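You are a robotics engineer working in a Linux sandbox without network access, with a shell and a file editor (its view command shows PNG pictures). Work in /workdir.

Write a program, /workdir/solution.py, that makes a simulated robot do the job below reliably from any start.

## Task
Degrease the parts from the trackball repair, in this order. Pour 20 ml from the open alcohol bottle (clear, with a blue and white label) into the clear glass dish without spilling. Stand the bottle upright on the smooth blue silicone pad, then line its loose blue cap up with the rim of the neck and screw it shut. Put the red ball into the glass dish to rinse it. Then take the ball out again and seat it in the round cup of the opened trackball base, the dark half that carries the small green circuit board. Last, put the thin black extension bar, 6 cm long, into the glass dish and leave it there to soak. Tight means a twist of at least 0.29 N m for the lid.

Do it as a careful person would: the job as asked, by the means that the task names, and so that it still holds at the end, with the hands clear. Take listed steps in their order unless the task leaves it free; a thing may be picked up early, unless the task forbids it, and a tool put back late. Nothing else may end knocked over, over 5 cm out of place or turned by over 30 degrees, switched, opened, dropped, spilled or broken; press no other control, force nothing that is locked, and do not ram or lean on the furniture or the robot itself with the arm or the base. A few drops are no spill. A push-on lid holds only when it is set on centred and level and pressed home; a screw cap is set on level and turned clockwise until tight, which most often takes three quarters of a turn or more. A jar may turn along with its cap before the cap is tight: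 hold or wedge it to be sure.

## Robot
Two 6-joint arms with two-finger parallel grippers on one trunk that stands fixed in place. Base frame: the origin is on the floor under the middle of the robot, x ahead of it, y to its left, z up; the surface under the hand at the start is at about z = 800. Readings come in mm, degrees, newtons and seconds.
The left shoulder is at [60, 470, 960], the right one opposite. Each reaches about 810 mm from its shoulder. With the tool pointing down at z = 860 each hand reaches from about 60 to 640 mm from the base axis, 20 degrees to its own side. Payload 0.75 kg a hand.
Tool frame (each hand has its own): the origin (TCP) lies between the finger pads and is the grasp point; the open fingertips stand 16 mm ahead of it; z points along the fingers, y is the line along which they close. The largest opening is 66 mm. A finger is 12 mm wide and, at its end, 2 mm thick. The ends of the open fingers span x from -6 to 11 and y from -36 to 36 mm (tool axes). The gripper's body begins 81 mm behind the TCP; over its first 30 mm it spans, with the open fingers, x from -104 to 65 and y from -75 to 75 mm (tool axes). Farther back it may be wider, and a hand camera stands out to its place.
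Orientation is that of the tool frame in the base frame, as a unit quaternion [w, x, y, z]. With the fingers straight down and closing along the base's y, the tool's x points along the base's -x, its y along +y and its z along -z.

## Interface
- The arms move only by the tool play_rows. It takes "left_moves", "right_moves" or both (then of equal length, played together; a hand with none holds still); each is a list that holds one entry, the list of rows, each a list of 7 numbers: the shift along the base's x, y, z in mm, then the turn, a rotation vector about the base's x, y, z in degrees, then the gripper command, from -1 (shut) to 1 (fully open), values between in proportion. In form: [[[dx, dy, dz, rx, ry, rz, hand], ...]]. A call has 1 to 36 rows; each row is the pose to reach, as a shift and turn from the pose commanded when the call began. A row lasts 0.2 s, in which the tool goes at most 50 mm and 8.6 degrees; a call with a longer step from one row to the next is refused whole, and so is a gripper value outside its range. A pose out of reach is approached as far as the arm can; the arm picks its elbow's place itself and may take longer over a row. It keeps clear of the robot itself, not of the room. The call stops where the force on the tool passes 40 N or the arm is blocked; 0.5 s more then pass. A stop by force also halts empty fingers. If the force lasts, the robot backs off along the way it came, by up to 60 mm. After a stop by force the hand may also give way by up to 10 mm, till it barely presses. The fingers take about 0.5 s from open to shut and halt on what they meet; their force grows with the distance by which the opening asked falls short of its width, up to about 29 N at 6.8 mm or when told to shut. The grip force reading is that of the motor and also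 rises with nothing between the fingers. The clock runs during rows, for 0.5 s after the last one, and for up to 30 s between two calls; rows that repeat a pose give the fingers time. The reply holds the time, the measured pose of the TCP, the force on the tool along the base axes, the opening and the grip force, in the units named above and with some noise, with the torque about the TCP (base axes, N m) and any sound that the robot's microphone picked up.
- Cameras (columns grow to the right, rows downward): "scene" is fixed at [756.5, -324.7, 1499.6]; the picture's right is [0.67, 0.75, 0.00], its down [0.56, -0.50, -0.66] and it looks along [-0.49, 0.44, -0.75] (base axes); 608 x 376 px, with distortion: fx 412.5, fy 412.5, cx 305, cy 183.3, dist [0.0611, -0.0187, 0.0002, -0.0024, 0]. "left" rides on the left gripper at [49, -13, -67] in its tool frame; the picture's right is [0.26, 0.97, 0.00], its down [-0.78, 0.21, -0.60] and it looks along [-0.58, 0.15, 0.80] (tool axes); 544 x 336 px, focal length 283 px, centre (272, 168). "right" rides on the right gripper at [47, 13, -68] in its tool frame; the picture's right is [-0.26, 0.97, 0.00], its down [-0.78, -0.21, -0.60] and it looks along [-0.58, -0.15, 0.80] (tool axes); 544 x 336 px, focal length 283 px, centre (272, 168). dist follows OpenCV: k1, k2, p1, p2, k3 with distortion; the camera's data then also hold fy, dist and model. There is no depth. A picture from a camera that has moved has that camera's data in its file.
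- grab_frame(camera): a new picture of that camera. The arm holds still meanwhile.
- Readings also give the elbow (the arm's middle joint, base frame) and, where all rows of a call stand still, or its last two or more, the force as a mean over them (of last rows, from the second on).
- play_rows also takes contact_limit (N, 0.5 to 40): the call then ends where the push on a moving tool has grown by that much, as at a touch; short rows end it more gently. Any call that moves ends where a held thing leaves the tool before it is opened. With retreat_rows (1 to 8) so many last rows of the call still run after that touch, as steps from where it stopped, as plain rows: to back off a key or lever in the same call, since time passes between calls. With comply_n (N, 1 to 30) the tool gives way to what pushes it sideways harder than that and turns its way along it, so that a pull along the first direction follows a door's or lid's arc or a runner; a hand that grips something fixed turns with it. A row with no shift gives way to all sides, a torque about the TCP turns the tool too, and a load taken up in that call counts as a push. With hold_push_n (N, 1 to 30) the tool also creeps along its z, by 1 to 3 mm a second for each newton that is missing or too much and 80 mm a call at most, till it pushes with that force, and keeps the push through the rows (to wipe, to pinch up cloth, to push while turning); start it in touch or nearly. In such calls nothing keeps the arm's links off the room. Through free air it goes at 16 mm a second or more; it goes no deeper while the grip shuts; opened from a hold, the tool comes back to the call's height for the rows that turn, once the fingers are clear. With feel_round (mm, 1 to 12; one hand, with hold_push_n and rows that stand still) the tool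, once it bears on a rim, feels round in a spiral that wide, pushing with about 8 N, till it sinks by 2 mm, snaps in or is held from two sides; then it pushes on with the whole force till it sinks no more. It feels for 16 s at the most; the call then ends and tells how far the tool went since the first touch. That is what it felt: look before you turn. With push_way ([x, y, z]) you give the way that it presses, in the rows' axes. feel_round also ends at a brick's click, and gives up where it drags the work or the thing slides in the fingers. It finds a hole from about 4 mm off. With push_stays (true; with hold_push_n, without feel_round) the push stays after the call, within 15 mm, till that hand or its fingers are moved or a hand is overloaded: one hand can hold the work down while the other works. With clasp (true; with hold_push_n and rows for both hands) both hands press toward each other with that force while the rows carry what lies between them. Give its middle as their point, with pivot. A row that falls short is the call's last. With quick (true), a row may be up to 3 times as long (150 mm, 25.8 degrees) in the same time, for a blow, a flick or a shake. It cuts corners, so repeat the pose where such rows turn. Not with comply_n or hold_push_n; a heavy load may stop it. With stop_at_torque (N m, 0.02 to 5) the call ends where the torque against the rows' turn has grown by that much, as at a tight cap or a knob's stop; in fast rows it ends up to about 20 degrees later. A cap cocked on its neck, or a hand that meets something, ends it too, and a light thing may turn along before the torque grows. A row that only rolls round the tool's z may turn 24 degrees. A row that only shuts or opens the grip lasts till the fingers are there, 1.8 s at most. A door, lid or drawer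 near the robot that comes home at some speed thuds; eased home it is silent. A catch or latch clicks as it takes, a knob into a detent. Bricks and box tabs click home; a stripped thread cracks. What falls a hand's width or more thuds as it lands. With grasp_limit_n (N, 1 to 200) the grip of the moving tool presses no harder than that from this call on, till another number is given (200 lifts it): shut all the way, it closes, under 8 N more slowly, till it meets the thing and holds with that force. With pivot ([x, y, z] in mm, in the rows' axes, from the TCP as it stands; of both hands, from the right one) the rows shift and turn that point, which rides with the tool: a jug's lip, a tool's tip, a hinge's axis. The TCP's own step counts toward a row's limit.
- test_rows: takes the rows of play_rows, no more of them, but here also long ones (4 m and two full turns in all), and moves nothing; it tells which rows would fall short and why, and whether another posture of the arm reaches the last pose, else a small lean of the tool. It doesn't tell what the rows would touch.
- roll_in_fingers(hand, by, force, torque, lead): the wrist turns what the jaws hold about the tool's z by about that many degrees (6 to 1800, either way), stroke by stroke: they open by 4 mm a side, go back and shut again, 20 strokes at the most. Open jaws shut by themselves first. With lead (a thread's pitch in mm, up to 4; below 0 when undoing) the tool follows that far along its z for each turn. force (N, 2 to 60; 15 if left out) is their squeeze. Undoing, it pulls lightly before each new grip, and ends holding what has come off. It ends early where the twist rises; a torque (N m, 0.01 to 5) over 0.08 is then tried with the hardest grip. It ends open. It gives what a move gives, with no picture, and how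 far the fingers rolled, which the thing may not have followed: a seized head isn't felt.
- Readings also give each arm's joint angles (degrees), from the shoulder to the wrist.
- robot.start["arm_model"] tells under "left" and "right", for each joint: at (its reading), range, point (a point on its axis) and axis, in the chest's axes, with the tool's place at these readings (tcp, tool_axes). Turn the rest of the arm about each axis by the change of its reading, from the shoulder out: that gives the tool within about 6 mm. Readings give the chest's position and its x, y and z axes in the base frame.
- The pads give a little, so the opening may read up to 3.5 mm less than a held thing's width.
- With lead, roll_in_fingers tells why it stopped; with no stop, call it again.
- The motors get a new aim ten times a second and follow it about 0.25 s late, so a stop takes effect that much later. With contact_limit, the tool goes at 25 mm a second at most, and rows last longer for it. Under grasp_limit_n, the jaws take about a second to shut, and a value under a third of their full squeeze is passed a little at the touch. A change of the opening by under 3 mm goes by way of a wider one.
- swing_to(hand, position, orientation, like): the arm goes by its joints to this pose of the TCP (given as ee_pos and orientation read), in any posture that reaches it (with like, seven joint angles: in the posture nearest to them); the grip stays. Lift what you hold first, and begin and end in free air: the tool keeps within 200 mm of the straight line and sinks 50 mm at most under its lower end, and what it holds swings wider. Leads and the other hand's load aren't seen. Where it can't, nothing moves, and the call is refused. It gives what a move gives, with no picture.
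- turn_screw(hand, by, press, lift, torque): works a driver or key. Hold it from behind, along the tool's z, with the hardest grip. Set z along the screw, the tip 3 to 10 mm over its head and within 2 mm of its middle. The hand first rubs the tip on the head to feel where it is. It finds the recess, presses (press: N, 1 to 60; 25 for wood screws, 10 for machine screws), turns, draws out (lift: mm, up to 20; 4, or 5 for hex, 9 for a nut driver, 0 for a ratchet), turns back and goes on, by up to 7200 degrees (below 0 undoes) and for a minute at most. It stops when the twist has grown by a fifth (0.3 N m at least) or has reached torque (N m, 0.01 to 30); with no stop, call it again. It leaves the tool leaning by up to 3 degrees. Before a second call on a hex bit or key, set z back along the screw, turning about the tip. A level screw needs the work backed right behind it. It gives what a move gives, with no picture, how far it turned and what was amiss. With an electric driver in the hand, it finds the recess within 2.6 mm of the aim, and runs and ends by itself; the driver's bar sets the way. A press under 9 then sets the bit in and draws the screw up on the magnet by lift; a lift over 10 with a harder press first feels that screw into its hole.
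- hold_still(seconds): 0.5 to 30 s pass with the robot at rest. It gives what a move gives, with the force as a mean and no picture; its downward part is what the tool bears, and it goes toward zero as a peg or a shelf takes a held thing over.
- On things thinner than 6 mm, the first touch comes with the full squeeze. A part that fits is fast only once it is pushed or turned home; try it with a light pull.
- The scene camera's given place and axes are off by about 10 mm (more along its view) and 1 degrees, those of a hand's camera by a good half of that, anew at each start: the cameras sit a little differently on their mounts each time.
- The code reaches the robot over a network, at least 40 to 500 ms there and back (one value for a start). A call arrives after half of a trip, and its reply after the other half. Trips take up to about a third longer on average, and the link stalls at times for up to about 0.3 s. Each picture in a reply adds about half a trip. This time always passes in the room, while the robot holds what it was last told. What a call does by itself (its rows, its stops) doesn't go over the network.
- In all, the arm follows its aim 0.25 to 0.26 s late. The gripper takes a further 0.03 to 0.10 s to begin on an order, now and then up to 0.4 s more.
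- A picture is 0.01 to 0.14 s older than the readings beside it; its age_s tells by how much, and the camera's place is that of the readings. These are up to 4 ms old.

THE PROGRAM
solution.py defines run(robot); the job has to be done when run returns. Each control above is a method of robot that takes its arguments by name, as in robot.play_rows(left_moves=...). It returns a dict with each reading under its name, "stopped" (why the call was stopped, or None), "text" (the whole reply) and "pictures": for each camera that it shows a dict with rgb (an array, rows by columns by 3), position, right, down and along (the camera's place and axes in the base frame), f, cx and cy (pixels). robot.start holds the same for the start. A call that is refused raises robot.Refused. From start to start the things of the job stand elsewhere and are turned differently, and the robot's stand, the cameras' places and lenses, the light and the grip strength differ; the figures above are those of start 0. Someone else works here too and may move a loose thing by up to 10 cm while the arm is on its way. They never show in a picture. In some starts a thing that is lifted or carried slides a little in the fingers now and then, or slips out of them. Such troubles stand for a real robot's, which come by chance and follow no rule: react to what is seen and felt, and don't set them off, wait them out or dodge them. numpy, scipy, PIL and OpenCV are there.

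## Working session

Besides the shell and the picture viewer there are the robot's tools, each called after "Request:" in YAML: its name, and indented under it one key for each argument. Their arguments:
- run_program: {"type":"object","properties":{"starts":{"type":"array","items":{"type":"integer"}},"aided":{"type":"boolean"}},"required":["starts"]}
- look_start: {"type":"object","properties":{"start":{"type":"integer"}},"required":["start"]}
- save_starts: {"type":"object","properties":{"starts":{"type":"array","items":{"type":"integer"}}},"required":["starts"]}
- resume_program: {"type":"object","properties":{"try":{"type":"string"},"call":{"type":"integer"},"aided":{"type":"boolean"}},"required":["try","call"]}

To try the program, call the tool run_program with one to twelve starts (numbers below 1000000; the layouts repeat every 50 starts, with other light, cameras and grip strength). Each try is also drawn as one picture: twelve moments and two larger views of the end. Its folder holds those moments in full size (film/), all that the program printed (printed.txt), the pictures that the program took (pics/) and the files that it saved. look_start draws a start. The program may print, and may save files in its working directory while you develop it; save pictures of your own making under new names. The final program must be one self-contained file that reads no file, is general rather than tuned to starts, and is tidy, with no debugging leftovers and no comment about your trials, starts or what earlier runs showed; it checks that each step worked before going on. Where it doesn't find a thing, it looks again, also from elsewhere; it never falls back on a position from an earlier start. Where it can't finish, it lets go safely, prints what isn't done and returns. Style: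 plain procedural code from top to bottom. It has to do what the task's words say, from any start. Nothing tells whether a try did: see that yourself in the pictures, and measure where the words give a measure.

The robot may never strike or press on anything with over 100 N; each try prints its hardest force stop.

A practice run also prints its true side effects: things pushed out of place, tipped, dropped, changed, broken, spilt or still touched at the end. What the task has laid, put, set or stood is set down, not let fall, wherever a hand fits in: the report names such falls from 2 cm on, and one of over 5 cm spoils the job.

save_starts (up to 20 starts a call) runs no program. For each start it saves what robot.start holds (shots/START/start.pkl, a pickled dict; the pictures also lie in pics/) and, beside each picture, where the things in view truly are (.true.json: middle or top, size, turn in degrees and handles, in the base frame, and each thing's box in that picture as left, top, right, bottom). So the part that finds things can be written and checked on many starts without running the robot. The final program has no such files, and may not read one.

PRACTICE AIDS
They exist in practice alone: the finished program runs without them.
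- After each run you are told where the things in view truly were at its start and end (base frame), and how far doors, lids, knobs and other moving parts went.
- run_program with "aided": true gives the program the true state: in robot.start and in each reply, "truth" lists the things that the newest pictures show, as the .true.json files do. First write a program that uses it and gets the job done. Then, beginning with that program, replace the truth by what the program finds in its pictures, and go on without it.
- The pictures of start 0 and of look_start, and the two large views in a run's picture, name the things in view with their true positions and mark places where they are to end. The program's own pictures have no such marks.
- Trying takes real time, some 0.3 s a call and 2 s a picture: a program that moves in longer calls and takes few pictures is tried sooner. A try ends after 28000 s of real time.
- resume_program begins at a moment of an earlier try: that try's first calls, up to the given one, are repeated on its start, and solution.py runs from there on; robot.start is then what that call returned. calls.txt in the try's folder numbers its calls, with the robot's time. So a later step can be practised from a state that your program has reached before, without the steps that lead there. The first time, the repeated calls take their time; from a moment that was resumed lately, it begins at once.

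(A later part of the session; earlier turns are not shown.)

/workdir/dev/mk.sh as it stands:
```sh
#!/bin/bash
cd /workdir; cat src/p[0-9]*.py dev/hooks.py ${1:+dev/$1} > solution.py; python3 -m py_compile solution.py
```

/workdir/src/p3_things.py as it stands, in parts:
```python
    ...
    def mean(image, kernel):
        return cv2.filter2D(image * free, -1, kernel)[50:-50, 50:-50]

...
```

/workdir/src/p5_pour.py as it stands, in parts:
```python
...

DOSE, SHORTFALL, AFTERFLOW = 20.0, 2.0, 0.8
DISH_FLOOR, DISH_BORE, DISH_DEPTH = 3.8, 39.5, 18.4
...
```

```bash
cd /workdir/dev; cat > marks.py <<'E'
import glob,sys,os,numpy as np
EV=[]
for pat in sys.argv[1:]:
  for d in sorted(glob.glob('/workdir/runs/%s*'%pat)):
    if not os.path.exists(d+'/out.txt'): continue
    fills=[];lv=[];k=0
    for l in open(d+'/out.txt'):
        w=l.split()
        if w[:2]==['<','measure_fill']:
            if lv and k==0: EV.append((d[-12:],fills[0]-float(w[2]),np.array(lv)));k+=1
            lv=[];fills.append(float(w[2]))
        if w[:1]==['level']: lv.append((float(w[2]),float(w[3]),float(w[5])))
for n,p,lv in EV: print(n,'%.1f'%p,' '.join('%.1f@%.1f'%(a,b-80) for _,a,b in lv[-11:]))
for mark in (17,17.5,18,18.3,18.6,18.9,19.2):
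    R=[]
    for n,p,lv in EV:
        s=np.r_[0,0,lv[:,1]];m=np.array([np.median(s[i:i+3]) for i in range(len(lv))])
        if m[-1]<19.2: continue
        i=np.argmax(m>=mark)
        if i>=len(lv)-1: R.append(p);continue
        end=lv[-1,1] if lv[-1,1]>0 else lv[-2,1]
        here=np.mean([x for x in lv[i:i+2,1] if x>0]) if i+2<len(lv) else lv[i,1]
        R.append(p-max(0,end-here)*0.8)
    R=np.array(R);print(mark,len(R),'mean %.2f sd %.2f min %.1f max %.1f out2 %d'%(R.mean(),R.std(),R.min(),R.max(),(abs(R-20)>2).sum()))
E
python3 marks.py 02[78] 03
```

```text
/027_start27 18.6 0.0@2.1 12.3@2.4 13.2@2.4 11.8@2.5 16.2@2.6 16.2@2.6 15.7@2.6 16.7@2.6 17.6@3.5 19.6@3.5 19.6@3.5
/027_start28 18.8 9.3@2.4 0.0@2.4 0.0@2.4 0.0@2.5 13.7@2.5 15.2@2.5 0.0@2.8 18.1@2.8 19.1@2.8 21.1@3.4 20.6@3.4
/027_start29 20.5 16.7@2.5 17.2@2.5 18.1@2.5 18.1@3.5 19.1@3.5 19.1@3.5 13.7@3.9 0.0@3.9 0.0@3.8 22.5@4.2 21.1@4.2
/027_start30 20.8 7.4@2.1 6.9@2.1 7.8@2.1 15.7@2.6 14.2@2.6 17.6@2.6 17.6@2.6 15.2@3.4 17.6@3.3 19.6@3.3 19.6@3.3
/027_start31 21.9 17.6@3.2 18.6@3.2 18.6@3.2 16.7@3.2 15.7@3.7 20.1@3.7 16.2@3.7 19.1@3.7 19.1@3.7 21.1@4.2 21.1@4.2
/027_start33 21.1 8.8@1.9 8.3@2.6 11.8@2.6 16.7@2.6 16.2@2.9 16.2@2.9 16.7@2.9 18.1@3.6 18.6@3.6 20.6@3.6 20.1@3.6
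/027_start34 17.5 19.6@2.7 17.2@2.7 17.2@2.7 16.7@3.1 18.1@2.9 18.6@2.9 18.6@3.5 19.6@3.3 18.6@3.3 19.6@3.3 19.6@3.3
/027_start35 18.6 0.0@1.3 6.4@1.3 13.7@1.3 8.3@1.3 9.8@2.5 17.2@2.3 15.7@2.3 16.7@2.3 20.1@2.3 20.6@2.3
/027_start36 20.2 6.9@2.1 14.7@2.1 13.7@2.1 12.3@2.4 16.2@2.4 16.2@2.4 16.2@3.1 17.2@2.9 19.1@2.9 20.1@3.1 19.6@3.1
/028_start53 20.8 10.0@2.5 9.8@2.7 10.3@2.7 14.5@2.8 12.0@2.9 15.4@3.0 17.6@3.1 19.6@3.4 19.1@3.4 20.3@3.6 20.6@3.8
/028_start57 21.3 14.2@2.8 14.7@2.8 15.7@3.1 15.7@3.1 15.9@3.3 16.2@3.5 17.2@3.7 16.7@3.7 18.6@4.1 20.3@4.1 22.1@4.2
/028_start61 20.0 7.8@2.4 12.3@2.4 16.2@2.4 12.7@2.4 15.2@3.1 17.2@3.1 16.9@3.1 18.4@3.1 18.1@3.5 21.6@3.5 21.6@3.5
/028_start79 20.0 12.7@2.4 13.2@2.4 14.5@2.7 17.2@2.8 18.4@3.1 17.2@3.1 17.9@3.5 18.6@3.5 19.1@3.5 22.1@3.8 21.6@3.8
/028_start84 21.9 11.8@2.1 11.3@2.6 13.7@2.6 15.2@2.6 15.7@2.6 16.7@3.0 16.7@3.0 18.6@3.3 19.6@3.3 21.1@3.4 20.1@3.9
/028_start88 20.5 14.2@2.9 15.7@2.9 15.4@2.9 16.7@2.9 17.2@3.5 17.6@3.5 18.1@3.6 18.6@3.6 19.6@3.6 19.9@3.7 20.6@4.1
030_start100 20.2 10.5@2.1 11.8@2.5 16.2@2.5 12.7@2.8 12.3@2.8 12.5@2.8 15.2@3.1 15.7@3.1 18.6@3.5 20.1@3.6 20.1@3.6
030_start104 19.7 12.3@2.2 12.5@2.7 15.4@2.7 16.2@3.0 18.9@3.1 18.6@3.1 18.1@3.4 17.6@3.4 15.7@3.6 20.1@3.8 20.1@3.8
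030_start108 19.7 4.4@1.8 0.0@2.1 15.4@2.1 14.7@2.1 16.7@2.5 16.2@2.5 19.6@2.7 19.1@2.7 19.1@3.0 21.6@3.1 20.8@3.1
031_start103 19.7 0.0@1.8 8.3@2.3 10.0@2.3 10.3@2.3 14.0@2.3 14.7@2.5 16.7@2.6 16.7@3.2 16.7@3.2 19.6@3.2 19.4@3.4
031_start104 21.3 12.5@3.2 15.4@3.2 17.4@3.5 17.2@3.5 16.7@3.6 17.6@3.6 19.6@3.8 19.1@3.9 19.1@4.4 21.1@4.4 22.1@4.4
031_start106 20.0 0.0@2.3 13.0@2.3 11.0@2.6 12.5@2.6 16.2@2.7 16.2@3.0 16.9@3.0 17.6@3.4 17.9@3.5 20.3@3.5 19.6@3.8
031_start113 20.2 0.0@2.0 0.0@1.9 10.8@1.9 13.7@2.2 12.7@2.2 14.5@2.5 17.4@2.5 16.7@2.6 18.4@2.6 19.9@2.8 20.6@3.0
031_start116 21.3 9.3@2.5 11.8@2.5 12.7@3.3 14.7@3.3 15.9@3.3 16.4@3.3 18.4@3.4 18.1@3.5 19.9@4.1 18.6@4.1 20.1@4.1
031_start120 20.0 10.0@2.4 13.7@3.0 13.7@3.0 13.0@3.0 16.7@3.0 16.7@3.7 16.9@3.7 17.2@3.8 17.4@3.8 20.1@3.9 21.6@4.0
031_start125 21.1 12.7@2.9 12.5@3.4 12.7@3.4 13.2@3.4 13.2@3.9 13.5@3.9 14.5@3.9 14.2@4.0 14.5@4.3 24.3@4.4 22.5@4.4
031_start139 20.5 9.8@1.9 11.5@2.2 9.8@2.2 12.0@2.2 12.3@2.5 14.7@2.6 14.2@3.0 17.2@3.0 19.1@3.5 21.6@3.5 22.5@3.5
032_start106 20.5 13.7@2.1 10.8@2.8 13.0@2.8 16.2@2.8 17.2@2.9 16.2@3.4 17.6@3.4 18.6@3.5 18.1@3.8 19.6@3.8 20.6@3.9
032_start117 22.2 13.7@2.0 12.0@2.0 14.2@2.3 14.2@2.2 15.2@2.8 17.2@2.7 17.2@2.9 18.6@2.9 19.1@2.9 19.9@3.4 22.5@3.5
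032_start118 20.8 11.3@2.6 13.2@2.6 13.2@3.0 13.5@3.0 16.7@3.0 16.9@3.5 16.7@3.5 17.6@3.5 17.2@4.0 19.6@4.0 20.6@4.0
032_start126 20.2 15.0@3.1 15.4@3.1 15.7@3.2 16.4@3.4 16.4@3.5 16.2@3.5 17.2@3.6 17.6@4.3 19.1@4.3 20.1@4.3 21.6@4.3
032_start132 21.9 17.9@2.8 17.6@2.8 17.6@2.9 13.2@3.4 12.7@3.4 13.2@3.4 13.0@3.5 13.2@3.6 17.2@4.2 22.1@4.3 23.5@4.3
032_start139 19.1 8.8@1.9 8.8@1.9 10.0@2.0 9.3@2.4 10.3@2.4 12.5@2.4 16.2@2.9 16.2@2.9 17.6@2.9 20.3@3.2 20.3@3.2
033_start111 20.2 8.1@2.4 9.8@2.4 12.7@2.4 13.2@2.9 12.3@2.9 12.7@2.9 14.7@2.9 16.7@3.3 16.4@3.3 20.1@3.3 20.6@3.5
033_start114 21.9 18.6@3.0 18.4@3.0 19.1@3.2 18.4@3.2 18.6@3.6 18.4@3.5 17.6@3.7 18.1@4.0 19.1@4.0 21.3@4.2 23.8@4.2
033_start118 23.0 10.3@2.4 13.0@2.7 12.7@2.8 13.7@2.8 17.2@3.1 16.7@3.2 16.2@3.2 18.6@3.6 19.6@3.6 18.9@3.9 23.3@4.3
033_start119 20.0 6.9@1.9 5.4@1.9 6.4@2.3 11.3@2.3 15.7@2.3 18.1@2.4 16.9@2.8 18.4@2.8 18.9@2.8 19.6@3.4 20.6@3.4
033_start122 19.4 9.8@1.8 9.8@1.8 12.5@2.0 9.3@2.3 15.2@2.3 14.7@2.3 16.7@3.0 17.4@3.0 19.6@3.0 18.1@3.1 19.4@3.1
033_start127 22.4 16.9@3.4 18.1@3.4 17.6@3.4 17.6@3.4 18.1@3.6 17.6@3.6 17.6@4.0 18.1@4.0 18.9@4.1 23.0@4.3 23.3@4.3
033_start135 19.4 3.4@1.6 9.8@1.6 14.7@1.6 11.5@2.0 13.5@2.0 14.7@2.0 15.7@2.0 18.1@2.5 19.4@2.5 19.6@2.6
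033_start139 20.0 7.8@2.7 9.8@2.7 9.8@2.7 14.0@3.1 14.2@3.1 17.6@3.2 17.6@3.3 17.6@3.7 19.1@3.7 20.8@3.7 19.6@4.4
17 40 mean 18.74 sd 1.14 min 16.5 max 21.9 out2 10
17.5 40 mean 19.03 sd 1.09 min 16.5 max 21.9 out2 6
18 40 mean 19.43 sd 1.08 min 16.7 max 21.9 out2 3
18.3 40 mean 19.65 sd 1.15 min 16.7 max 22.2 out2 4
18.6 40 mean 19.66 sd 1.15 min 16.7 max 22.2 out2 4
18.9 40 mean 19.90 sd 1.11 min 16.7 max 22.2 out2 3
19.2 40 mean 20.40 sd 1.13 min 17.5 max 23.0 out2 4
```

```bash
cd /workdir; sed -i 's/DOSE, SHORTFALL, AFTERFLOW = 20.0, 2.0, 0.8/DOSE, SHORTFALL, AFTERFLOW = 20.0, 2.0, 1.2/' src/p5_pour.py; dev/mk.sh; cd dev; python3 s.py 033 | cut -c1-250 | tail -30
```

```text
== 033_start111 Poured 20.2 ml. The job is done.  79.29 kin 78.96
   moved: 328 carry trackball base [1 4 0]
== 033_start114 Poured 21.9 ml. The job is done.  79.29 kin 85.58
== 033_start118 Poured 23.0 ml. The job is done.  79.21 kin 79.08
   moved: 52 measure_fill glass dish [ 13 -66   0]; 349 carry trackball base [0 4 0]
== 033_start119 Poured 20.0 ml. The job is done.  79.05 kin 78.72
== 033_start122 Poured 19.4 ml. The job is done.  79.38 kin 78.89
== 033_start127 Poured 22.4 ml. The job is done.  79.06 kin 79.01
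== 033_start135 Poured 19.4 ml. The job is done.  79.30 kin 78.69
   moved: 344 carry glass dish [2 2 0]
== 033_start139 Poured 20.0 ml. The job is done.  79.55 kin 78.22
```

Request:
run_program:
  starts: [212,215,221,223,224,228,229,230,231,233,234,236]
  aided: true

```text
start 212: the program ran to its end; ended at 688 s after 411 calls; force stops 0; side effects: none; picture: runs/034_start212/film.png
truly, at the start (base frame, mm): alcohol bottle middle [409.0, -30.0, 854.0], turned 0.0 degrees; glass dish middle [401.0, -136.0, 811.0], turned -85.0 degrees; blue silicone pad top [420.0, 100.0, 803.0], turned -90.0 degrees; red trackball ball middle [500.0, -240.0, 824.0], turned -90.0 degrees; trackball's ball cup top [591.0, -5.0, 807.0], turned -90.0 degrees; black extension bar middle [558.0, -100.0, 807.0], turned -90.0 degrees; blue silicone pad middle [420.0, 100.0, 801.0], turned -90.0 degrees; small white dish middle [500.0, -240.0, 810.0], turned -90.0 degrees; battery test button middle [512.0, -300.0, 819.0], slid to -0.0 (shut 0.0, open 2.0); lid middle [460.0, -30.0, 808.0], turned -90.0 degrees; battery tester middle [550.0, -300.0, 816.0], turned -90.0 degrees; grey and purple screwdriver middle [645.0, -134.0, 814.0], turned 97.0 degrees; cooling fan rotor middle [560.0, -440.0, 810.0], turned to -0.0 degrees (shut 0.0, open 360.0); small cooling fan middle [560.0, -440.0, 809.0], turned -90.0 degrees; trackball base middle [614.0, -21.0, 814.0], turned -90.0 degrees; steel screw dish middle [665.0, -335.0, 809.0], turned -90.0 degrees
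truly, at the end (base frame, mm): alcohol bottle middle [421.0, 102.0, 857.0], turned 8.0 degrees; glass dish middle [332.0, -78.0, 811.0], turned -82.0 degrees; blue silicone pad top [421.0, 100.0, 803.0], turned -90.0 degrees; red trackball ball middle [587.0, -2.0, 824.0], turned -85.0 degrees; trackball's ball cup top [587.0, -2.0, 807.0], turned -91.0 degrees; black extension bar middle [332.0, -76.0, 808.0], turned -63.0 degrees; lid middle [421.0, 102.0, 907.0], turned -9.0 degrees; battery test button middle [512.0, -300.0, 819.0], slid to -0.0 (shut 0.0, open 2.0); small white dish middle [500.0, -240.0, 810.0], turned -90.0 degrees; battery tester middle [550.0, -300.0, 816.0], turned -90.0 degrees; cooling fan rotor middle [560.0, -440.0, 810.0], turned to -0.0 degrees (shut 0.0, open 360.0); small cooling fan middle [560.0, -440.0, 809.0], turned -90.0 degrees; blue silicone pad middle [421.0, 100.0, 801.0], turned -90.0 degrees
truly, parts that move: battery test button slides from 0 (shut) to 2 (open) mm: -0 at the start, -0 to -0 on the way, -0 at the end; cooling fan rotor turns from 0 (shut) to 360 (open) degrees: -0 at the start, -0 to -0 on the way, -0 at the end; scroll wheel turns from 0 (shut) to 360 (open) degrees: 0 at the start, 0 to 0 on the way, 0 at the end; battery tester contact slides from 0 (shut) to 3 (open) mm: -0 at the start, -0 to -0 on the way, -0 at the end; crocodile clip jaw turns from 0 (shut) to 24 (open) degrees: -0 at the start, -0 to -0 on the way, -0 at the end; near board screw turns from 0 (shut) to 360 (open) degrees: 360 at the start, 360 to 360 on the way, 360 at the end; button board screw turns from 0 (shut) to 360 (open) degrees: 360 at the start, 360 to 360 on the way, 360 at the end
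Poured 20.5 ml.
The job is done.

start 215: the program ran to its end; ended at 763 s after 373 calls; force stops 0; side effects: none; picture: runs/034_start215/film.png
truly, at the start (base frame, mm): alcohol bottle middle [354.0, -75.0, 854.0], turned -169.0 degrees; glass dish middle [440.0, -90.0, 811.0], turned -90.0 degrees; blue silicone pad top [420.0, 150.0, 803.0], turned -90.0 degrees; red trackball ball middle [500.0, -190.0, 824.0], turned -90.0 degrees; trackball's ball cup top [591.0, 45.0, 807.0], turned -90.0 degrees; black extension bar middle [558.0, -50.0, 807.0], turned -90.0 degrees; blue silicone pad middle [420.0, 150.0, 801.0], turned -90.0 degrees; small white dish middle [500.0, -190.0, 810.0], turned -90.0 degrees; battery test button middle [512.0, -250.0, 819.0], slid to -0.0 (shut 0.0, open 2.0); lid middle [460.0, 20.0, 808.0], turned -90.0 degrees; battery tester middle [550.0, -250.0, 816.0], turned -90.0 degrees; cooling fan rotor middle [560.0, -390.0, 810.0], turned to -0.0 degrees (shut 0.0, open 360.0); small cooling fan middle [560.0, -390.0, 809.0], turned -90.0 degrees; grey and purple screwdriver middle [645.0, -84.0, 814.0], turned 97.0 degrees; trackball base middle [614.0, 29.0, 814.0], turned -90.0 degrees; steel screw dish middle [665.0, -285.0, 809.0], turned -90.0 degrees
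truly, at the end (base frame, mm): alcohol bottle middle [416.0, 138.0, 857.0], turned -168.0 degrees; glass dish middle [440.0, -90.0, 811.0], turned -90.0 degrees; blue silicone pad top [421.0, 150.0, 803.0], turned -90.0 degrees; red trackball ball middle [591.0, 45.0, 824.0], turned -62.0 degrees; trackball's ball cup top [591.0, 45.0, 807.0], turned -90.0 degrees; black extension bar middle [442.0, -90.0, 808.0], turned -75.0 degrees; lid middle [416.0, 138.0, 907.0], turned 30.0 degrees; battery test button middle [512.0, -250.0, 819.0], slid to -0.0 (shut 0.0, open 2.0); blue silicone pad middle [421.0, 150.0, 801.0], turned -90.0 degrees; cooling fan rotor middle [560.0, -390.0, 810.0], turned to -0.0 degrees (shut 0.0, open 360.0); small cooling fan middle [560.0, -390.0, 809.0], turned -90.0 degrees; small white dish middle [500.0, -190.0, 810.0], turned -90.0 degrees; battery tester middle [550.0, -250.0, 816.0], turned -90.0 degrees
truly, parts that move: battery test button slides from 0 (shut) to 2 (open) mm: -0 at the start, -0 to -0 on the way, -0 at the end; cooling fan rotor turns from 0 (shut) to 360 (open) degrees: -0 at the start, -0 to -0 on the way, -0 at the end; scroll wheel turns from 0 (shut) to 360 (open) degrees: 0 at the start, 0 to 0 on the way, 0 at the end; crocodile clip jaw turns from 0 (shut) to 24 (open) degrees: -0 at the start, -0 to -0 on the way, -0 at the end; battery tester contact slides from 0 (shut) to 3 (open) mm: -0 at the start, -0 to -0 on the way, -0 at the end; button board screw turns from 0 (shut) to 360 (open) degrees: 360 at the start, 360 to 360 on the way, 360 at the end; red tactile button slides from 0 (shut) to 0 (open) mm: -0 at the start, -0 to -0 on the way, -0 at the end; far board screw turns from 0 (shut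) to 360 (open) degrees: 360 at the start, 360 to 360 on the way, 360 at the end
Poured 23.3 ml.
The job is done.

start 221: the program ran to its end; ended at 730 s after 399 calls; force stops 0; side effects: none; picture: runs/034_start221/film.png
truly, at the start (base frame, mm): alcohol bottle middle [276.0, 129.0, 854.0], turned -45.0 degrees; glass dish middle [391.0, -49.0, 811.0], turned -26.0 degrees; blue silicone pad top [420.0, 200.0, 803.0], turned -90.0 degrees; red trackball ball middle [500.0, -140.0, 824.0], turned -90.0 degrees; trackball's ball cup top [591.0, 95.0, 807.0], turned -90.0 degrees; black extension bar middle [558.0, 0.0, 807.0], turned -90.0 degrees; blue silicone pad middle [420.0, 200.0, 801.0], turned -90.0 degrees; lid middle [460.0, 70.0, 808.0], turned -90.0 degrees; small white dish middle [500.0, -140.0, 810.0], turned -90.0 degrees; battery test button middle [512.0, -200.0, 819.0], slid to -0.0 (shut 0.0, open 2.0); battery tester contact middle [548.0, -200.0, 828.0], slid to -0.0 (shut 0.0, open 3.0); battery tester middle [550.0, -200.0, 816.0], turned -90.0 degrees; trackball base middle [614.0, 79.0, 814.0], turned -90.0 degrees; green grid mat middle [651.0, 149.0, 801.0], turned -90.0 degrees
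truly, at the end (base frame, mm): alcohol bottle middle [408.0, 177.0, 857.0], turned -64.0 degrees; glass dish middle [392.0, -49.0, 811.0], turned -25.0 degrees; blue silicone pad top [420.0, 200.0, 803.0], turned -90.0 degrees; red trackball ball middle [591.0, 95.0, 824.0], turned -16.0 degrees; trackball's ball cup top [591.0, 95.0, 807.0], turned -90.0 degrees; black extension bar middle [389.0, -49.0, 808.0], turned -68.0 degrees; lid middle [408.0, 177.0, 907.0], turned 17.0 degrees; blue silicone pad middle [420.0, 200.0, 801.0], turned -90.0 degrees; battery test button middle [512.0, -200.0, 819.0], slid to -0.0 (shut 0.0, open 2.0); cooling fan rotor middle [560.0, -340.0, 810.0], turned to -0.0 degrees (shut 0.0, open 360.0); small cooling fan middle [560.0, -340.0, 809.0], turned -90.0 degrees; battery tester contact middle [548.0, -200.0, 828.0], slid to -0.0 (shut 0.0, open 3.0); battery charger middle [570.0, -480.0, 819.0], turned -90.0 degrees; small white dish middle [500.0, -140.0, 810.0], turned -90.0 degrees; battery tester middle [550.0, -200.0, 816.0], turned -90.0 degrees
truly, parts that move: battery test button slides from 0 (shut) to 2 (open) mm: -0 at the start, -0 to -0 on the way, -0 at the end; battery tester contact slides from 0 (shut) to 3 (open) mm: -0 at the start, -0 to -0 on the way, -0 at the end; cooling fan rotor turns from 0 (shut) to 360 (open) degrees: -0 at the start, -0 to -0 on the way, -0 at the end; scroll wheel turns from 0 (shut) to 360 (open) degrees: 0 at the start, 0 to 0 on the way, 0 at the end; crocodile clip jaw turns from 0 (shut) to 24 (open) degrees: -0 at the start, -0 to -0 on the way, -0 at the end; button board screw turns from 0 (shut) to 360 (open) degrees: 360 at the start, 360 to 360 on the way, 360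 at the end; red tactile button slides from 0 (shut) to 0 (open) mm: -0 at the start, -0 to -0 on the way, -0 at the end; near board screw turns from 0 (shut) to 360 (open) degrees: 360 at the start, 360 to 360 on the way, 360 at the end
Poured 19.4 ml.
The job is done.

start 223: the program ran to its end; ended at 687 s after 370 calls; force stops 0; side effects: none; picture: runs/034_start223/film.png
truly, at the start (base frame, mm): alcohol bottle middle [331.0, -127.0, 854.0], turned -90.0 degrees; glass dish middle [439.0, -66.0, 811.0], turned -52.0 degrees; blue silicone pad top [420.0, 150.0, 803.0], turned -90.0 degrees; red trackball ball middle [500.0, -190.0, 824.0], turned -90.0 degrees; trackball's ball cup top [591.0, 45.0, 807.0], turned -90.0 degrees; black extension bar middle [558.0, -50.0, 807.0], turned -90.0 degrees; blue silicone pad middle [420.0, 150.0, 801.0], turned -90.0 degrees; lid middle [460.0, 20.0, 808.0], turned -90.0 degrees; small white dish middle [500.0, -190.0, 810.0], turned -90.0 degrees; battery test button middle [512.0, -250.0, 819.0], slid to -0.0 (shut 0.0, open 2.0); trackball base middle [614.0, 29.0, 814.0], turned -90.0 degrees; battery tester middle [550.0, -250.0, 816.0], turned -90.0 degrees; green grid mat middle [651.0, 99.0, 801.0], turned -90.0 degrees; steel crocodile clip middle [685.0, 149.0, 813.0], turned -90.0 degrees; small nut socket middle [685.0, 178.0, 815.0], turned -90.0 degrees; grey and purple screwdriver middle [645.0, -84.0, 814.0], turned 97.0 degrees
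truly, at the end (base frame, mm): alcohol bottle middle [413.0, 136.0, 857.0], turned -86.0 degrees; glass dish middle [439.0, -66.0, 811.0], turned -52.0 degrees; blue silicone pad top [421.0, 150.0, 803.0], turned -90.0 degrees; red trackball ball middle [592.0, 45.0, 824.0], turned -61.0 degrees; trackball's ball cup top [592.0, 45.0, 807.0], turned -90.0 degrees; black extension bar middle [436.0, -68.0, 808.0], turned -74.0 degrees; lid middle [413.0, 136.0, 907.0], turned 23.0 degrees; blue silicone pad middle [421.0, 150.0, 801.0], turned -90.0 degrees; battery test button middle [512.0, -250.0, 819.0], slid to -0.0 (shut 0.0, open 2.0); cooling fan rotor middle [560.0, -390.0, 810.0], turned to -0.0 degrees (shut 0.0, open 360.0); small cooling fan middle [560.0, -390.0, 809.0], turned -90.0 degrees; small white dish middle [500.0, -190.0, 810.0], turned -90.0 degrees; charge button middle [540.0, -550.0, 825.0], slid to -0.0 (shut 0.0, open 2.0); battery tester middle [550.0, -250.0, 816.0], turned -90.0 degrees; battery charger middle [570.0, -530.0, 819.0], turned -90.0 degrees
truly, parts that move: battery test button slides from 0 (shut) to 2 (open) mm: -0 at the start, -0 to -0 on the way, -0 at the end; cooling fan rotor turns from 0 (shut) to 360 (open) degrees: -0 at the start, -0 to -0 on the way, -0 at the end; charge button slides from 0 (shut) to 2 (open) mm: -0 at the start, -0 to -0 on the way, -0 at the end; scroll wheel turns from 0 (shut) to 360 (open) degrees: 0 at the start, 0 to 0 on the way, 0 at the end; crocodile clip jaw turns from 0 (shut) to 24 (open) degrees: -0 at the start, -0 to -0 on the way, -0 at the end; battery tester contact slides from 0 (shut) to 3 (open) mm: -0 at the start, -0 to -0 on the way, -0 at the end; button board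 screw turns from 0 (shut) to 360 (open) degrees: 360 at the start, 360 to 360 on the way, 360 at the end; red tactile button slides from 0 (shut) to 0 (open) mm: -0 at the start, -0 to -0 on the way, -0 at the end
Poured 22.4 ml.
The job is done.

start 224: the program ran to its end; ended at 730 s after 387 calls; force stops 0; side effects: none; picture: runs/034_start224/film.png
truly, at the start (base frame, mm): alcohol bottle middle [265.0, -38.0, 854.0], turned -37.0 degrees; glass dish middle [407.0, -133.0, 811.0], turned -79.0 degrees; blue silicone pad top [420.0, 100.0, 803.0], turned -90.0 degrees; red trackball ball middle [500.0, -240.0, 824.0], turned -90.0 degrees; trackball's ball cup top [591.0, -5.0, 807.0], turned -90.0 degrees; black extension bar middle [558.0, -100.0, 807.0], turned -90.0 degrees; blue silicone pad middle [420.0, 100.0, 801.0], turned -90.0 degrees; small white dish middle [500.0, -240.0, 810.0], turned -90.0 degrees; battery test button middle [512.0, -300.0, 819.0], slid to -0.0 (shut 0.0, open 2.0); lid middle [460.0, -30.0, 808.0], turned -90.0 degrees; battery tester contact middle [548.0, -300.0, 828.0], slid to -0.0 (shut 0.0, open 3.0); battery tester middle [550.0, -300.0, 816.0], turned -90.0 degrees; grey and purple screwdriver middle [645.0, -134.0, 814.0], turned 97.0 degrees; trackball base middle [614.0, -21.0, 814.0], turned -90.0 degrees; green grid mat middle [651.0, 49.0, 801.0], turned -90.0 degrees; steel screw dish middle [665.0, -335.0, 809.0], turned -90.0 degrees
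truly, at the end (base frame, mm): alcohol bottle middle [422.0, 101.0, 857.0], turned -46.0 degrees; glass dish middle [409.0, -132.0, 811.0], turned -79.0 degrees; blue silicone pad top [421.0, 100.0, 803.0], turned -90.0 degrees; red trackball ball middle [591.0, -5.0, 824.0], turned -73.0 degrees; trackball's ball cup top [591.0, -5.0, 807.0], turned -90.0 degrees; black extension bar middle [408.0, -133.0, 808.0], turned -75.0 degrees; battery test button middle [512.0, -300.0, 819.0], slid to -0.0 (shut 0.0, open 2.0); lid middle [422.0, 101.0, 907.0], turned -17.0 degrees; small white dish middle [500.0, -240.0, 810.0], turned -90.0 degrees; battery tester contact middle [548.0, -300.0, 828.0], slid to -0.0 (shut 0.0, open 3.0); battery tester middle [550.0, -300.0, 816.0], turned -90.0 degrees; cooling fan rotor middle [560.0, -440.0, 810.0], turned to -0.0 degrees (shut 0.0, open 360.0); small cooling fan middle [560.0, -440.0, 809.0], turned -90.0 degrees; blue silicone pad middle [421.0, 100.0, 801.0], turned -90.0 degrees; battery charger middle [570.0, -580.0, 819.0], turned -90.0 degrees
truly, parts that move: battery test button slides from 0 (shut) to 2 (open) mm: -0 at the start, -0 to -0 on the way, -0 at the end; battery tester contact slides from 0 (shut) to 3 (open) mm: -0 at the start, -0 to -0 on the way, -0 at the end; crocodile clip jaw turns from 0 (shut) to 24 (open) degrees: -0 at the start, -0 to -0 on the way, -0 at the end; scroll wheel turns from 0 (shut) to 360 (open) degrees: 0 at the start, 0 to 0 on the way, 0 at the end; cooling fan rotor turns from 0 (shut) to 360 (open) degrees: -0 at the start, -0 to -0 on the way, -0 at the end; button board screw turns from 0 (shut) to 360 (open) degrees: 360 at the start, 360 to 360 on the way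, 360 at the end; near board screw turns from 0 (shut) to 360 (open) degrees: 360 at the start, 360 to 360 on the way, 360 at the end
Poured 20.2 ml.
The job is done.

start 228: the program ran to its end; ended at 838 s after 372 calls; force stops 0; side effects: none; picture: runs/034_start228/film.png
truly, at the start (base frame, mm): alcohol bottle middle [280.0, 17.0, 854.0], turned -8.0 degrees; glass dish middle [377.0, -134.0, 811.0], turned 60.0 degrees; blue silicone pad top [420.0, 150.0, 803.0], turned -90.0 degrees; red trackball ball middle [500.0, -190.0, 824.0], turned -90.0 degrees; trackball's ball cup top [591.0, 45.0, 807.0], turned -90.0 degrees; black extension bar middle [558.0, -50.0, 807.0], turned -90.0 degrees; blue silicone pad middle [420.0, 150.0, 801.0], turned -90.0 degrees; lid middle [460.0, 20.0, 808.0], turned -90.0 degrees; small white dish middle [500.0, -190.0, 810.0], turned -90.0 degrees; trackball base middle [614.0, 29.0, 814.0], turned -90.0 degrees; battery test button middle [512.0, -250.0, 819.0], slid to -0.0 (shut 0.0, open 2.0); green grid mat middle [651.0, 99.0, 801.0], turned -90.0 degrees; battery tester contact middle [548.0, -250.0, 828.0], slid to -0.0 (shut 0.0, open 3.0); crocodile clip jaw middle [685.0, 147.0, 816.0], turned to -0.0 degrees (shut 0.0, open 24.0); grey and purple screwdriver middle [645.0, -84.0, 814.0], turned 97.0 degrees; battery tester middle [550.0, -250.0, 816.0], turned -90.0 degrees
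truly, at the end (base frame, mm): alcohol bottle middle [413.0, 141.0, 857.0], turned -19.0 degrees; glass dish middle [378.0, -132.0, 811.0], turned 61.0 degrees; blue silicone pad top [421.0, 150.0, 803.0], turned -90.0 degrees; red trackball ball middle [591.0, 45.0, 824.0], turned -53.0 degrees; trackball's ball cup top [591.0, 45.0, 807.0], turned -90.0 degrees; black extension bar middle [377.0, -132.0, 808.0], turned -73.0 degrees; lid middle [413.0, 141.0, 907.0], turned 12.0 degrees; battery test button middle [512.0, -250.0, 819.0], slid to -0.0 (shut 0.0, open 2.0); blue silicone pad middle [421.0, 150.0, 801.0], turned -90.0 degrees; cooling fan rotor middle [560.0, -390.0, 810.0], turned to -0.0 degrees (shut 0.0, open 360.0); small cooling fan middle [560.0, -390.0, 809.0], turned -90.0 degrees; battery tester contact middle [548.0, -250.0, 828.0], slid to -0.0 (shut 0.0, open 3.0); small white dish middle [500.0, -190.0, 810.0], turned -90.0 degrees; battery tester middle [550.0, -250.0, 816.0], turned -90.0 degrees; battery charger middle [570.0, -530.0, 819.0], turned -90.0 degrees
truly, parts that move: battery test button slides from 0 (shut) to 2 (open) mm: -0 at the start, -0 to -0 on the way, -0 at the end; battery tester contact slides from 0 (shut) to 3 (open) mm: -0 at the start, -0 to -0 on the way, -0 at the end; crocodile clip jaw turns from 0 (shut) to 24 (open) degrees: -0 at the start, -0 to -0 on the way, -0 at the end; scroll wheel turns from 0 (shut) to 360 (open) degrees: 0 at the start, 0 to 0 on the way, 0 at the end; cooling fan rotor turns from 0 (shut) to 360 (open) degrees: -0 at the start, -0 to -0 on the way, -0 at the end; button board screw turns from 0 (shut) to 360 (open) degrees: 360 at the start, 360 to 360 on the way,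 360 at the end; red tactile button slides from 0 (shut) to 0 (open) mm: -0 at the start, -0 to -0 on the way, -0 at the end; near board screw turns from 0 (shut) to 360 (open) degrees: 360 at the start, 360 to 360 on the way, 360 at the end
Poured 21.1 ml.
The job is done.

start 229: the program ran to its end; ended at 726 s after 367 calls; force stops 0; side effects: none; picture: runs/034_start229/film.png
truly, at the start (base frame, mm): alcohol bottle middle [279.0, 3.0, 854.0], turned 153.0 degrees; glass dish middle [392.0, -69.0, 811.0], turned -87.0 degrees; blue silicone pad top [420.0, 150.0, 803.0], turned -90.0 degrees; red trackball ball middle [500.0, -190.0, 824.0], turned -90.0 degrees; trackball's ball cup top [591.0, 45.0, 807.0], turned -90.0 degrees; black extension bar middle [558.0, -50.0, 807.0], turned -90.0 degrees; blue silicone pad middle [420.0, 150.0, 801.0], turned -90.0 degrees; lid middle [460.0, 20.0, 808.0], turned -90.0 degrees; small white dish middle [500.0, -190.0, 810.0], turned -90.0 degrees; trackball base middle [614.0, 29.0, 814.0], turned -90.0 degrees; battery test button middle [512.0, -250.0, 819.0], slid to -0.0 (shut 0.0, open 2.0); green grid mat middle [651.0, 99.0, 801.0], turned -90.0 degrees; crocodile clip jaw middle [685.0, 147.0, 816.0], turned to -0.0 degrees (shut 0.0, open 24.0); battery tester middle [550.0, -250.0, 816.0], turned -90.0 degrees; scroll wheel middle [702.0, 68.0, 821.0], turned to 0.0 degrees (shut 0.0, open 360.0); grey and purple screwdriver middle [645.0, -84.0, 814.0], turned 97.0 degrees
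truly, at the end (base frame, mm): alcohol bottle middle [414.0, 143.0, 857.0], turned 148.0 degrees; glass dish middle [392.0, -69.0, 811.0], turned -87.0 degrees; blue silicone pad top [420.0, 150.0, 803.0], turned -90.0 degrees; red trackball ball middle [593.0, 49.0, 824.0], turned -46.0 degrees; trackball's ball cup top [593.0, 49.0, 807.0], turned -93.0 degrees; black extension bar middle [393.0, -68.0, 808.0], turned -70.0 degrees; lid middle [414.0, 143.0, 907.0], turned 29.0 degrees; battery test button middle [512.0, -250.0, 819.0], slid to -0.0 (shut 0.0, open 2.0); blue silicone pad middle [420.0, 150.0, 801.0], turned -90.0 degrees; cooling fan rotor middle [560.0, -390.0, 810.0], turned to -0.0 degrees (shut 0.0, open 360.0); small cooling fan middle [560.0, -390.0, 809.0], turned -90.0 degrees; small white dish middle [500.0, -190.0, 810.0], turned -90.0 degrees; charge button middle [540.0, -550.0, 825.0], slid to -0.0 (shut 0.0, open 2.0); battery tester middle [550.0, -250.0, 816.0], turned -90.0 degrees; battery charger middle [570.0, -530.0, 819.0], turned -90.0 degrees
truly, parts that move: battery test button slides from 0 (shut) to 2 (open) mm: -0 at the start, -0 to -0 on the way, -0 at the end; crocodile clip jaw turns from 0 (shut) to 24 (open) degrees: -0 at the start, -0 to -0 on the way, -0 at the end; scroll wheel turns from 0 (shut) to 360 (open) degrees: 0 at the start, 0 to 0 on the way, 0 at the end; cooling fan rotor turns from 0 (shut) to 360 (open) degrees: -0 at the start, -0 to -0 on the way, -0 at the end; charge button slides from 0 (shut) to 2 (open) mm: -0 at the start, -0 to -0 on the way, -0 at the end; battery tester contact slides from 0 (shut) to 3 (open) mm: -0 at the start, -0 to -0 on the way, -0 at the end; button board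 screw turns from 0 (shut) to 360 (open) degrees: 360 at the start, 360 to 360 on the way, 360 at the end; red tactile button slides from 0 (shut) to 0 (open) mm: -0 at the start, -0 to -0 on the way, -0 at the end
Poured 20.8 ml.
The job is done.

start 230: the program ran to its end; ended at 691 s after 381 calls; force stops 0; side effects: none; picture: runs/034_start230/film.png
truly, at the start (base frame, mm): alcohol bottle middle [372.0, 28.0, 854.0], turned 14.0 degrees; glass dish middle [370.0, -107.0, 811.0], turned 164.0 degrees; blue silicone pad top [420.0, 150.0, 803.0], turned -90.0 degrees; red trackball ball middle [500.0, -190.0, 824.0], turned -90.0 degrees; trackball's ball cup top [591.0, 45.0, 807.0], turned -90.0 degrees; black extension bar middle [558.0, -50.0, 807.0], turned -90.0 degrees; battery test button middle [512.0, -250.0, 819.0], slid to -0.0 (shut 0.0, open 2.0); small white dish middle [500.0, -190.0, 810.0], turned -90.0 degrees; battery tester middle [550.0, -250.0, 816.0], turned -90.0 degrees; lid middle [460.0, 20.0, 808.0], turned -90.0 degrees; blue silicone pad middle [420.0, 150.0, 801.0], turned -90.0 degrees; cooling fan rotor middle [560.0, -390.0, 810.0], turned to -0.0 degrees (shut 0.0, open 360.0); small cooling fan middle [560.0, -390.0, 809.0], turned -90.0 degrees; grey and purple screwdriver middle [645.0, -84.0, 814.0], turned 97.0 degrees; steel screw dish middle [665.0, -285.0, 809.0], turned -90.0 degrees; cooling fan lead middle [694.0, -331.0, 860.0]
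truly, at the end (base frame, mm): alcohol bottle middle [418.0, 142.0, 857.0], turned 10.0 degrees; glass dish middle [370.0, -108.0, 811.0], turned 164.0 degrees; blue silicone pad top [421.0, 150.0, 803.0], turned -90.0 degrees; red trackball ball middle [593.0, 49.0, 824.0], turned -41.0 degrees; trackball's ball cup top [593.0, 49.0, 807.0], turned -92.0 degrees; black extension bar middle [373.0, -108.0, 808.0], turned -70.0 degrees; lid middle [418.0, 142.0, 907.0], turned 21.0 degrees; battery test button middle [512.0, -250.0, 819.0], slid to -0.0 (shut 0.0, open 2.0); blue silicone pad middle [421.0, 150.0, 801.0], turned -90.0 degrees; cooling fan rotor middle [560.0, -390.0, 810.0], turned to -0.0 degrees (shut 0.0, open 360.0); small cooling fan middle [560.0, -390.0, 809.0], turned -90.0 degrees; small white dish middle [500.0, -190.0, 810.0], turned -90.0 degrees; battery tester middle [550.0, -250.0, 816.0], turned -90.0 degrees; charge button middle [540.0, -550.0, 825.0], slid to -0.0 (shut 0.0, open 2.0); battery charger middle [570.0, -530.0, 819.0], turned -90.0 degrees
truly, parts that move: battery test button slides from 0 (shut) to 2 (open) mm: -0 at the start, -0 to -0 on the way, -0 at the end; cooling fan rotor turns from 0 (shut) to 360 (open) degrees: -0 at the start, -0 to -0 on the way, -0 at the end; charge button slides from 0 (shut) to 2 (open) mm: -0 at the start, -0 to -0 on the way, -0 at the end; scroll wheel turns from 0 (shut) to 360 (open) degrees: 0 at the start, 0 to 0 on the way, 0 at the end; crocodile clip jaw turns from 0 (shut) to 24 (open) degrees: -0 at the start, -0 to -0 on the way, -0 at the end; battery tester contact slides from 0 (shut) to 3 (open) mm: -0 at the start, -0 to -0 on the way, -0 at the end; button board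 screw turns from 0 (shut) to 360 (open) degrees: 360 at the start, 360 to 360 on the way, 360 at the end; red tactile button slides from 0 (shut) to 0 (open) mm: -0 at the start, -0 to -0 on the way, -0 at the end
Poured 20.2 ml.
The job is done.

start 231: the program ran to its end; ended at 743 s after 381 calls; force stops 0; side effects: none; picture: runs/034_start231/film.png
truly, at the start (base frame, mm): alcohol bottle middle [365.0, 29.0, 854.0], turned -90.0 degrees; glass dish middle [418.0, -94.0, 811.0], turned -173.0 degrees; blue silicone pad top [420.0, 150.0, 803.0], turned -90.0 degrees; red trackball ball middle [500.0, -190.0, 824.0], turned -90.0 degrees; trackball's ball cup top [591.0, 45.0, 807.0], turned -90.0 degrees; black extension bar middle [558.0, -50.0, 807.0], turned -90.0 degrees; blue silicone pad middle [420.0, 150.0, 801.0], turned -90.0 degrees; lid middle [460.0, 20.0, 808.0], turned -90.0 degrees; small white dish middle [500.0, -190.0, 810.0], turned -90.0 degrees; battery test button middle [512.0, -250.0, 819.0], slid to -0.0 (shut 0.0, open 2.0); battery tester middle [550.0, -250.0, 816.0], turned -90.0 degrees; trackball base middle [614.0, 29.0, 814.0], turned -90.0 degrees; grey and purple screwdriver middle [645.0, -84.0, 814.0], turned 97.0 degrees; cooling fan rotor middle [560.0, -390.0, 810.0], turned to -0.0 degrees (shut 0.0, open 360.0); small cooling fan middle [560.0, -390.0, 809.0], turned -90.0 degrees
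truly, at the end (base frame, mm): alcohol bottle middle [417.0, 143.0, 857.0], turned -34.0 degrees; glass dish middle [418.0, -94.0, 811.0], turned -173.0 degrees; blue silicone pad top [421.0, 150.0, 803.0], turned -90.0 degrees; red trackball ball middle [592.0, 49.0, 824.0], turned -59.0 degrees; trackball's ball cup top [592.0, 49.0, 807.0], turned -91.0 degrees; black extension bar middle [419.0, -96.0, 808.0], turned -73.0 degrees; lid middle [417.0, 143.0, 907.0], turned 32.0 degrees; battery test button middle [512.0, -250.0, 819.0], slid to -0.0 (shut 0.0, open 2.0); blue silicone pad middle [421.0, 150.0, 801.0], turned -90.0 degrees; cooling fan rotor middle [560.0, -390.0, 810.0], turned to -0.0 degrees (shut 0.0, open 360.0); small cooling fan middle [560.0, -390.0, 809.0], turned -90.0 degrees; small white dish middle [500.0, -190.0, 810.0], turned -90.0 degrees; battery tester middle [550.0, -250.0, 816.0], turned -90.0 degrees
truly, parts that move: battery test button slides from 0 (shut) to 2 (open) mm: -0 at the start, -0 to -0 on the way, -0 at the end; cooling fan rotor turns from 0 (shut) to 360 (open) degrees: -0 at the start, -0 to -0 on the way, -0 at the end; scroll wheel turns from 0 (shut) to 360 (open) degrees: 0 at the start, 0 to 0 on the way, 0 at the end; crocodile clip jaw turns from 0 (shut) to 24 (open) degrees: -0 at the start, -0 to -0 on the way, -0 at the end; battery tester contact slides from 0 (shut) to 3 (open) mm: -0 at the start, -0 to -0 on the way, -0 at the end; button board screw turns from 0 (shut) to 360 (open) degrees: 360 at the start, 360 to 360 on the way, 360 at the end; left silver button slides from 0 (shut) to 0 (open) mm: -0 at the start, -0 to -0 on the way, -0 at the end; red tactile button slides from 0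 (shut) to 0 (open) mm: -0 at the start, -0 to -0 on the way, -0 at the end
Poured 19.1 ml.
The job is done.

start 233: the program ran to its end; ended at 755 s after 360 calls; force stops 0; side effects: none; picture: runs/034_start233/film.png
truly, at the start (base frame, mm): alcohol bottle middle [308.0, 40.0, 854.0], turned 145.0 degrees; glass dish middle [339.0, -142.0, 811.0], turned 34.0 degrees; blue silicone pad top [420.0, 150.0, 803.0], turned -90.0 degrees; red trackball ball middle [500.0, -190.0, 824.0], turned -90.0 degrees; trackball's ball cup top [591.0, 45.0, 807.0], turned -90.0 degrees; black extension bar middle [558.0, -50.0, 807.0], turned -90.0 degrees; blue silicone pad middle [420.0, 150.0, 801.0], turned -90.0 degrees; lid middle [460.0, 20.0, 808.0], turned -90.0 degrees; small white dish middle [500.0, -190.0, 810.0], turned -90.0 degrees; battery test button middle [512.0, -250.0, 819.0], slid to -0.0 (shut 0.0, open 2.0); battery tester contact middle [548.0, -250.0, 828.0], slid to -0.0 (shut 0.0, open 3.0); battery tester middle [550.0, -250.0, 816.0], turned -90.0 degrees; trackball base middle [614.0, 29.0, 814.0], turned -90.0 degrees; green grid mat middle [651.0, 99.0, 801.0], turned -90.0 degrees; crocodile clip jaw middle [685.0, 147.0, 816.0], turned to -0.0 degrees (shut 0.0, open 24.0); grey and purple screwdriver middle [645.0, -84.0, 814.0], turned 97.0 degrees
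truly, at the end (base frame, mm): alcohol bottle middle [414.0, 141.0, 857.0], turned 135.0 degrees; glass dish middle [339.0, -142.0, 811.0], turned 34.0 degrees; blue silicone pad top [420.0, 150.0, 803.0], turned -90.0 degrees; red trackball ball middle [592.0, 45.0, 824.0], turned -51.0 degrees; trackball's ball cup top [592.0, 45.0, 807.0], turned -90.0 degrees; black extension bar middle [341.0, -139.0, 808.0], turned -72.0 degrees; lid middle [414.0, 141.0, 907.0], turned 15.0 degrees; battery test button middle [512.0, -250.0, 819.0], slid to -0.0 (shut 0.0, open 2.0); blue silicone pad middle [420.0, 150.0, 801.0], turned -90.0 degrees; cooling fan rotor middle [560.0, -390.0, 810.0], turned to -0.0 degrees (shut 0.0, open 360.0); battery tester contact middle [548.0, -250.0, 828.0], slid to -0.0 (shut 0.0, open 3.0); small cooling fan middle [560.0, -390.0, 809.0], turned -90.0 degrees; small white dish middle [500.0, -190.0, 810.0], turned -90.0 degrees; battery tester middle [550.0, -250.0, 816.0], turned -90.0 degrees; battery charger middle [570.0, -530.0, 819.0], turned -90.0 degrees
truly, parts that move: battery test button slides from 0 (shut) to 2 (open) mm: -0 at the start, -0 to -0 on the way, -0 at the end; battery tester contact slides from 0 (shut) to 3 (open) mm: -0 at the start, -0 to -0 on the way, -0 at the end; crocodile clip jaw turns from 0 (shut) to 24 (open) degrees: -0 at the start, -0 to -0 on the way, -0 at the end; cooling fan rotor turns from 0 (shut) to 360 (open) degrees: -0 at the start, -0 to -0 on the way, -0 at the end; scroll wheel turns from 0 (shut) to 360 (open) degrees: 0 at the start, 0 to 0 on the way, 0 at the end; button board screw turns from 0 (shut) to 360 (open) degrees: 360 at the start, 360 to 360 on the way,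 360 at the end; red tactile button slides from 0 (shut) to 0 (open) mm: -0 at the start, -0 to -0 on the way, -0 at the end; far board screw turns from 0 (shut) to 360 (open) degrees: 360 at the start, 360 to 360 on the way, 360 at the end
Poured 19.1 ml.
The job is done.

start 234: the program ran to its end; ended at 761 s after 403 calls; force stops 0; side effects: none; picture: runs/034_start234/film.png
truly, at the start (base frame, mm): alcohol bottle middle [399.0, -18.0, 854.0], turned 10.0 degrees; glass dish middle [347.0, -185.0, 811.0], turned -89.0 degrees; blue silicone pad top [420.0, 100.0, 803.0], turned -90.0 degrees; red trackball ball middle [500.0, -240.0, 824.0], turned -90.0 degrees; trackball's ball cup top [591.0, -5.0, 807.0], turned -90.0 degrees; black extension bar middle [558.0, -100.0, 807.0], turned -90.0 degrees; blue silicone pad middle [420.0, 100.0, 801.0], turned -90.0 degrees; lid middle [460.0, -30.0, 808.0], turned -90.0 degrees; small white dish middle [500.0, -240.0, 810.0], turned -90.0 degrees; battery test button middle [512.0, -300.0, 819.0], slid to -0.0 (shut 0.0, open 2.0); battery tester middle [550.0, -300.0, 816.0], turned -90.0 degrees; trackball base middle [614.0, -21.0, 814.0], turned -90.0 degrees
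truly, at the end (base frame, mm): alcohol bottle middle [421.0, 104.0, 857.0], turned 14.0 degrees; glass dish middle [347.0, -186.0, 811.0], turned -89.0 degrees; blue silicone pad top [420.0, 101.0, 803.0], turned -90.0 degrees; red trackball ball middle [592.0, -5.0, 824.0], turned -76.0 degrees; trackball's ball cup top [592.0, -5.0, 807.0], turned -90.0 degrees; black extension bar middle [349.0, -185.0, 808.0], turned -76.0 degrees; lid middle [421.0, 104.0, 907.0], turned -26.0 degrees; battery test button middle [512.0, -300.0, 819.0], slid to -0.0 (shut 0.0, open 2.0); small white dish middle [500.0, -240.0, 810.0], turned -90.0 degrees; battery tester middle [550.0, -300.0, 816.0], turned -90.0 degrees; cooling fan rotor middle [560.0, -440.0, 810.0], turned to -0.0 degrees (shut 0.0, open 360.0); small cooling fan middle [560.0, -440.0, 809.0], turned -90.0 degrees; blue silicone pad middle [420.0, 101.0, 801.0], turned -90.0 degrees
truly, parts that move: battery test button slides from 0 (shut) to 2 (open) mm: -0 at the start, -0 to -0 on the way, -0 at the end; cooling fan rotor turns from 0 (shut) to 360 (open) degrees: -0 at the start, -0 to -0 on the way, -0 at the end; crocodile clip jaw turns from 0 (shut) to 24 (open) degrees: -0 at the start, -0 to -0 on the way, -0 at the end; scroll wheel turns from 0 (shut) to 360 (open) degrees: 0 at the start, 0 to 0 on the way, 0 at the end; battery tester contact slides from 0 (shut) to 3 (open) mm: -0 at the start, -0 to -0 on the way, -0 at the end; button board screw turns from 0 (shut) to 360 (open) degrees: 360 at the start, 360 to 360 on the way, 360 at the end; near board screw turns from 0 (shut) to 360 (open) degrees: 360 at the start, 360 to 360 on the way, 360 at the end; red tactile button slides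 from 0 (shut) to 0 (open) mm: -0 at the start, -0 to -0 on the way, -0 at the end
Poured 19.7 ml.
The job is done.

start 236: the program ran to its end; ended at 726 s after 399 calls; force stops 0; side effects: none; picture: runs/034_start236/film.png
truly, at the start (base frame, mm): alcohol bottle middle [281.0, 18.0, 854.0], turned -3.0 degrees; glass dish middle [341.0, -85.0, 811.0], turned 174.0 degrees; blue silicone pad top [420.0, 150.0, 803.0], turned -90.0 degrees; red trackball ball middle [500.0, -190.0, 824.0], turned -90.0 degrees; trackball's ball cup top [591.0, 45.0, 807.0], turned -90.0 degrees; black extension bar middle [558.0, -50.0, 807.0], turned -90.0 degrees; blue silicone pad middle [420.0, 150.0, 801.0], turned -90.0 degrees; lid middle [460.0, 20.0, 808.0], turned -90.0 degrees; small white dish middle [500.0, -190.0, 810.0], turned -90.0 degrees; battery test button middle [512.0, -250.0, 819.0], slid to -0.0 (shut 0.0, open 2.0); battery tester middle [550.0, -250.0, 816.0], turned -90.0 degrees; trackball base middle [614.0, 29.0, 814.0], turned -90.0 degrees; grey and purple screwdriver middle [645.0, -84.0, 814.0], turned 97.0 degrees; green grid mat middle [651.0, 99.0, 801.0], turned -90.0 degrees; crocodile clip jaw middle [685.0, 147.0, 816.0], turned to -0.0 degrees (shut 0.0, open 24.0); cooling fan rotor middle [560.0, -390.0, 810.0], turned to -0.0 degrees (shut 0.0, open 360.0)
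truly, at the end (base frame, mm): alcohol bottle middle [416.0, 143.0, 857.0], turned -10.0 degrees; glass dish middle [342.0, -84.0, 811.0], turned 174.0 degrees; blue silicone pad top [420.0, 150.0, 803.0], turned -90.0 degrees; red trackball ball middle [592.0, 45.0, 824.0], turned -1.0 degrees; trackball's ball cup top [592.0, 45.0, 807.0], turned -90.0 degrees; black extension bar middle [343.0, -83.0, 808.0], turned -66.0 degrees; lid middle [416.0, 143.0, 907.0], turned 30.0 degrees; battery test button middle [512.0, -250.0, 819.0], slid to -0.0 (shut 0.0, open 2.0); blue silicone pad middle [420.0, 150.0, 801.0], turned -90.0 degrees; cooling fan rotor middle [560.0, -390.0, 810.0], turned to -0.0 degrees (shut 0.0, open 360.0); small cooling fan middle [560.0, -390.0, 809.0], turned -90.0 degrees; small white dish middle [500.0, -190.0, 810.0], turned -90.0 degrees; battery tester middle [550.0, -250.0, 816.0], turned -90.0 degrees; battery charger middle [570.0, -530.0, 819.0], turned -90.0 degrees
truly, parts that move: battery test button slides from 0 (shut) to 2 (open) mm: -0 at the start, -0 to -0 on the way, -0 at the end; crocodile clip jaw turns from 0 (shut) to 24 (open) degrees: -0 at the start, -0 to -0 on the way, -0 at the end; cooling fan rotor turns from 0 (shut) to 360 (open) degrees: -0 at the start, -0 to -0 on the way, -0 at the end; scroll wheel turns from 0 (shut) to 360 (open) degrees: 0 at the start, 0 to 0 on the way, 0 at the end; battery tester contact slides from 0 (shut) to 3 (open) mm: -0 at the start, -0 to -0 on the way, -0 at the end; button board screw turns from 0 (shut) to 360 (open) degrees: 360 at the start, 360 to 360 on the way, 360 at the end; red tactile button slides from 0 (shut) to 0 (open) mm: -0 at the start, -0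 to -0 on the way, -0 at the end; far board screw turns from 0 (shut) to 360 (open) degrees: 360 at the start, 360 to 360 on the way, 360 at the end
Poured 20.2 ml.
The job is done.
```

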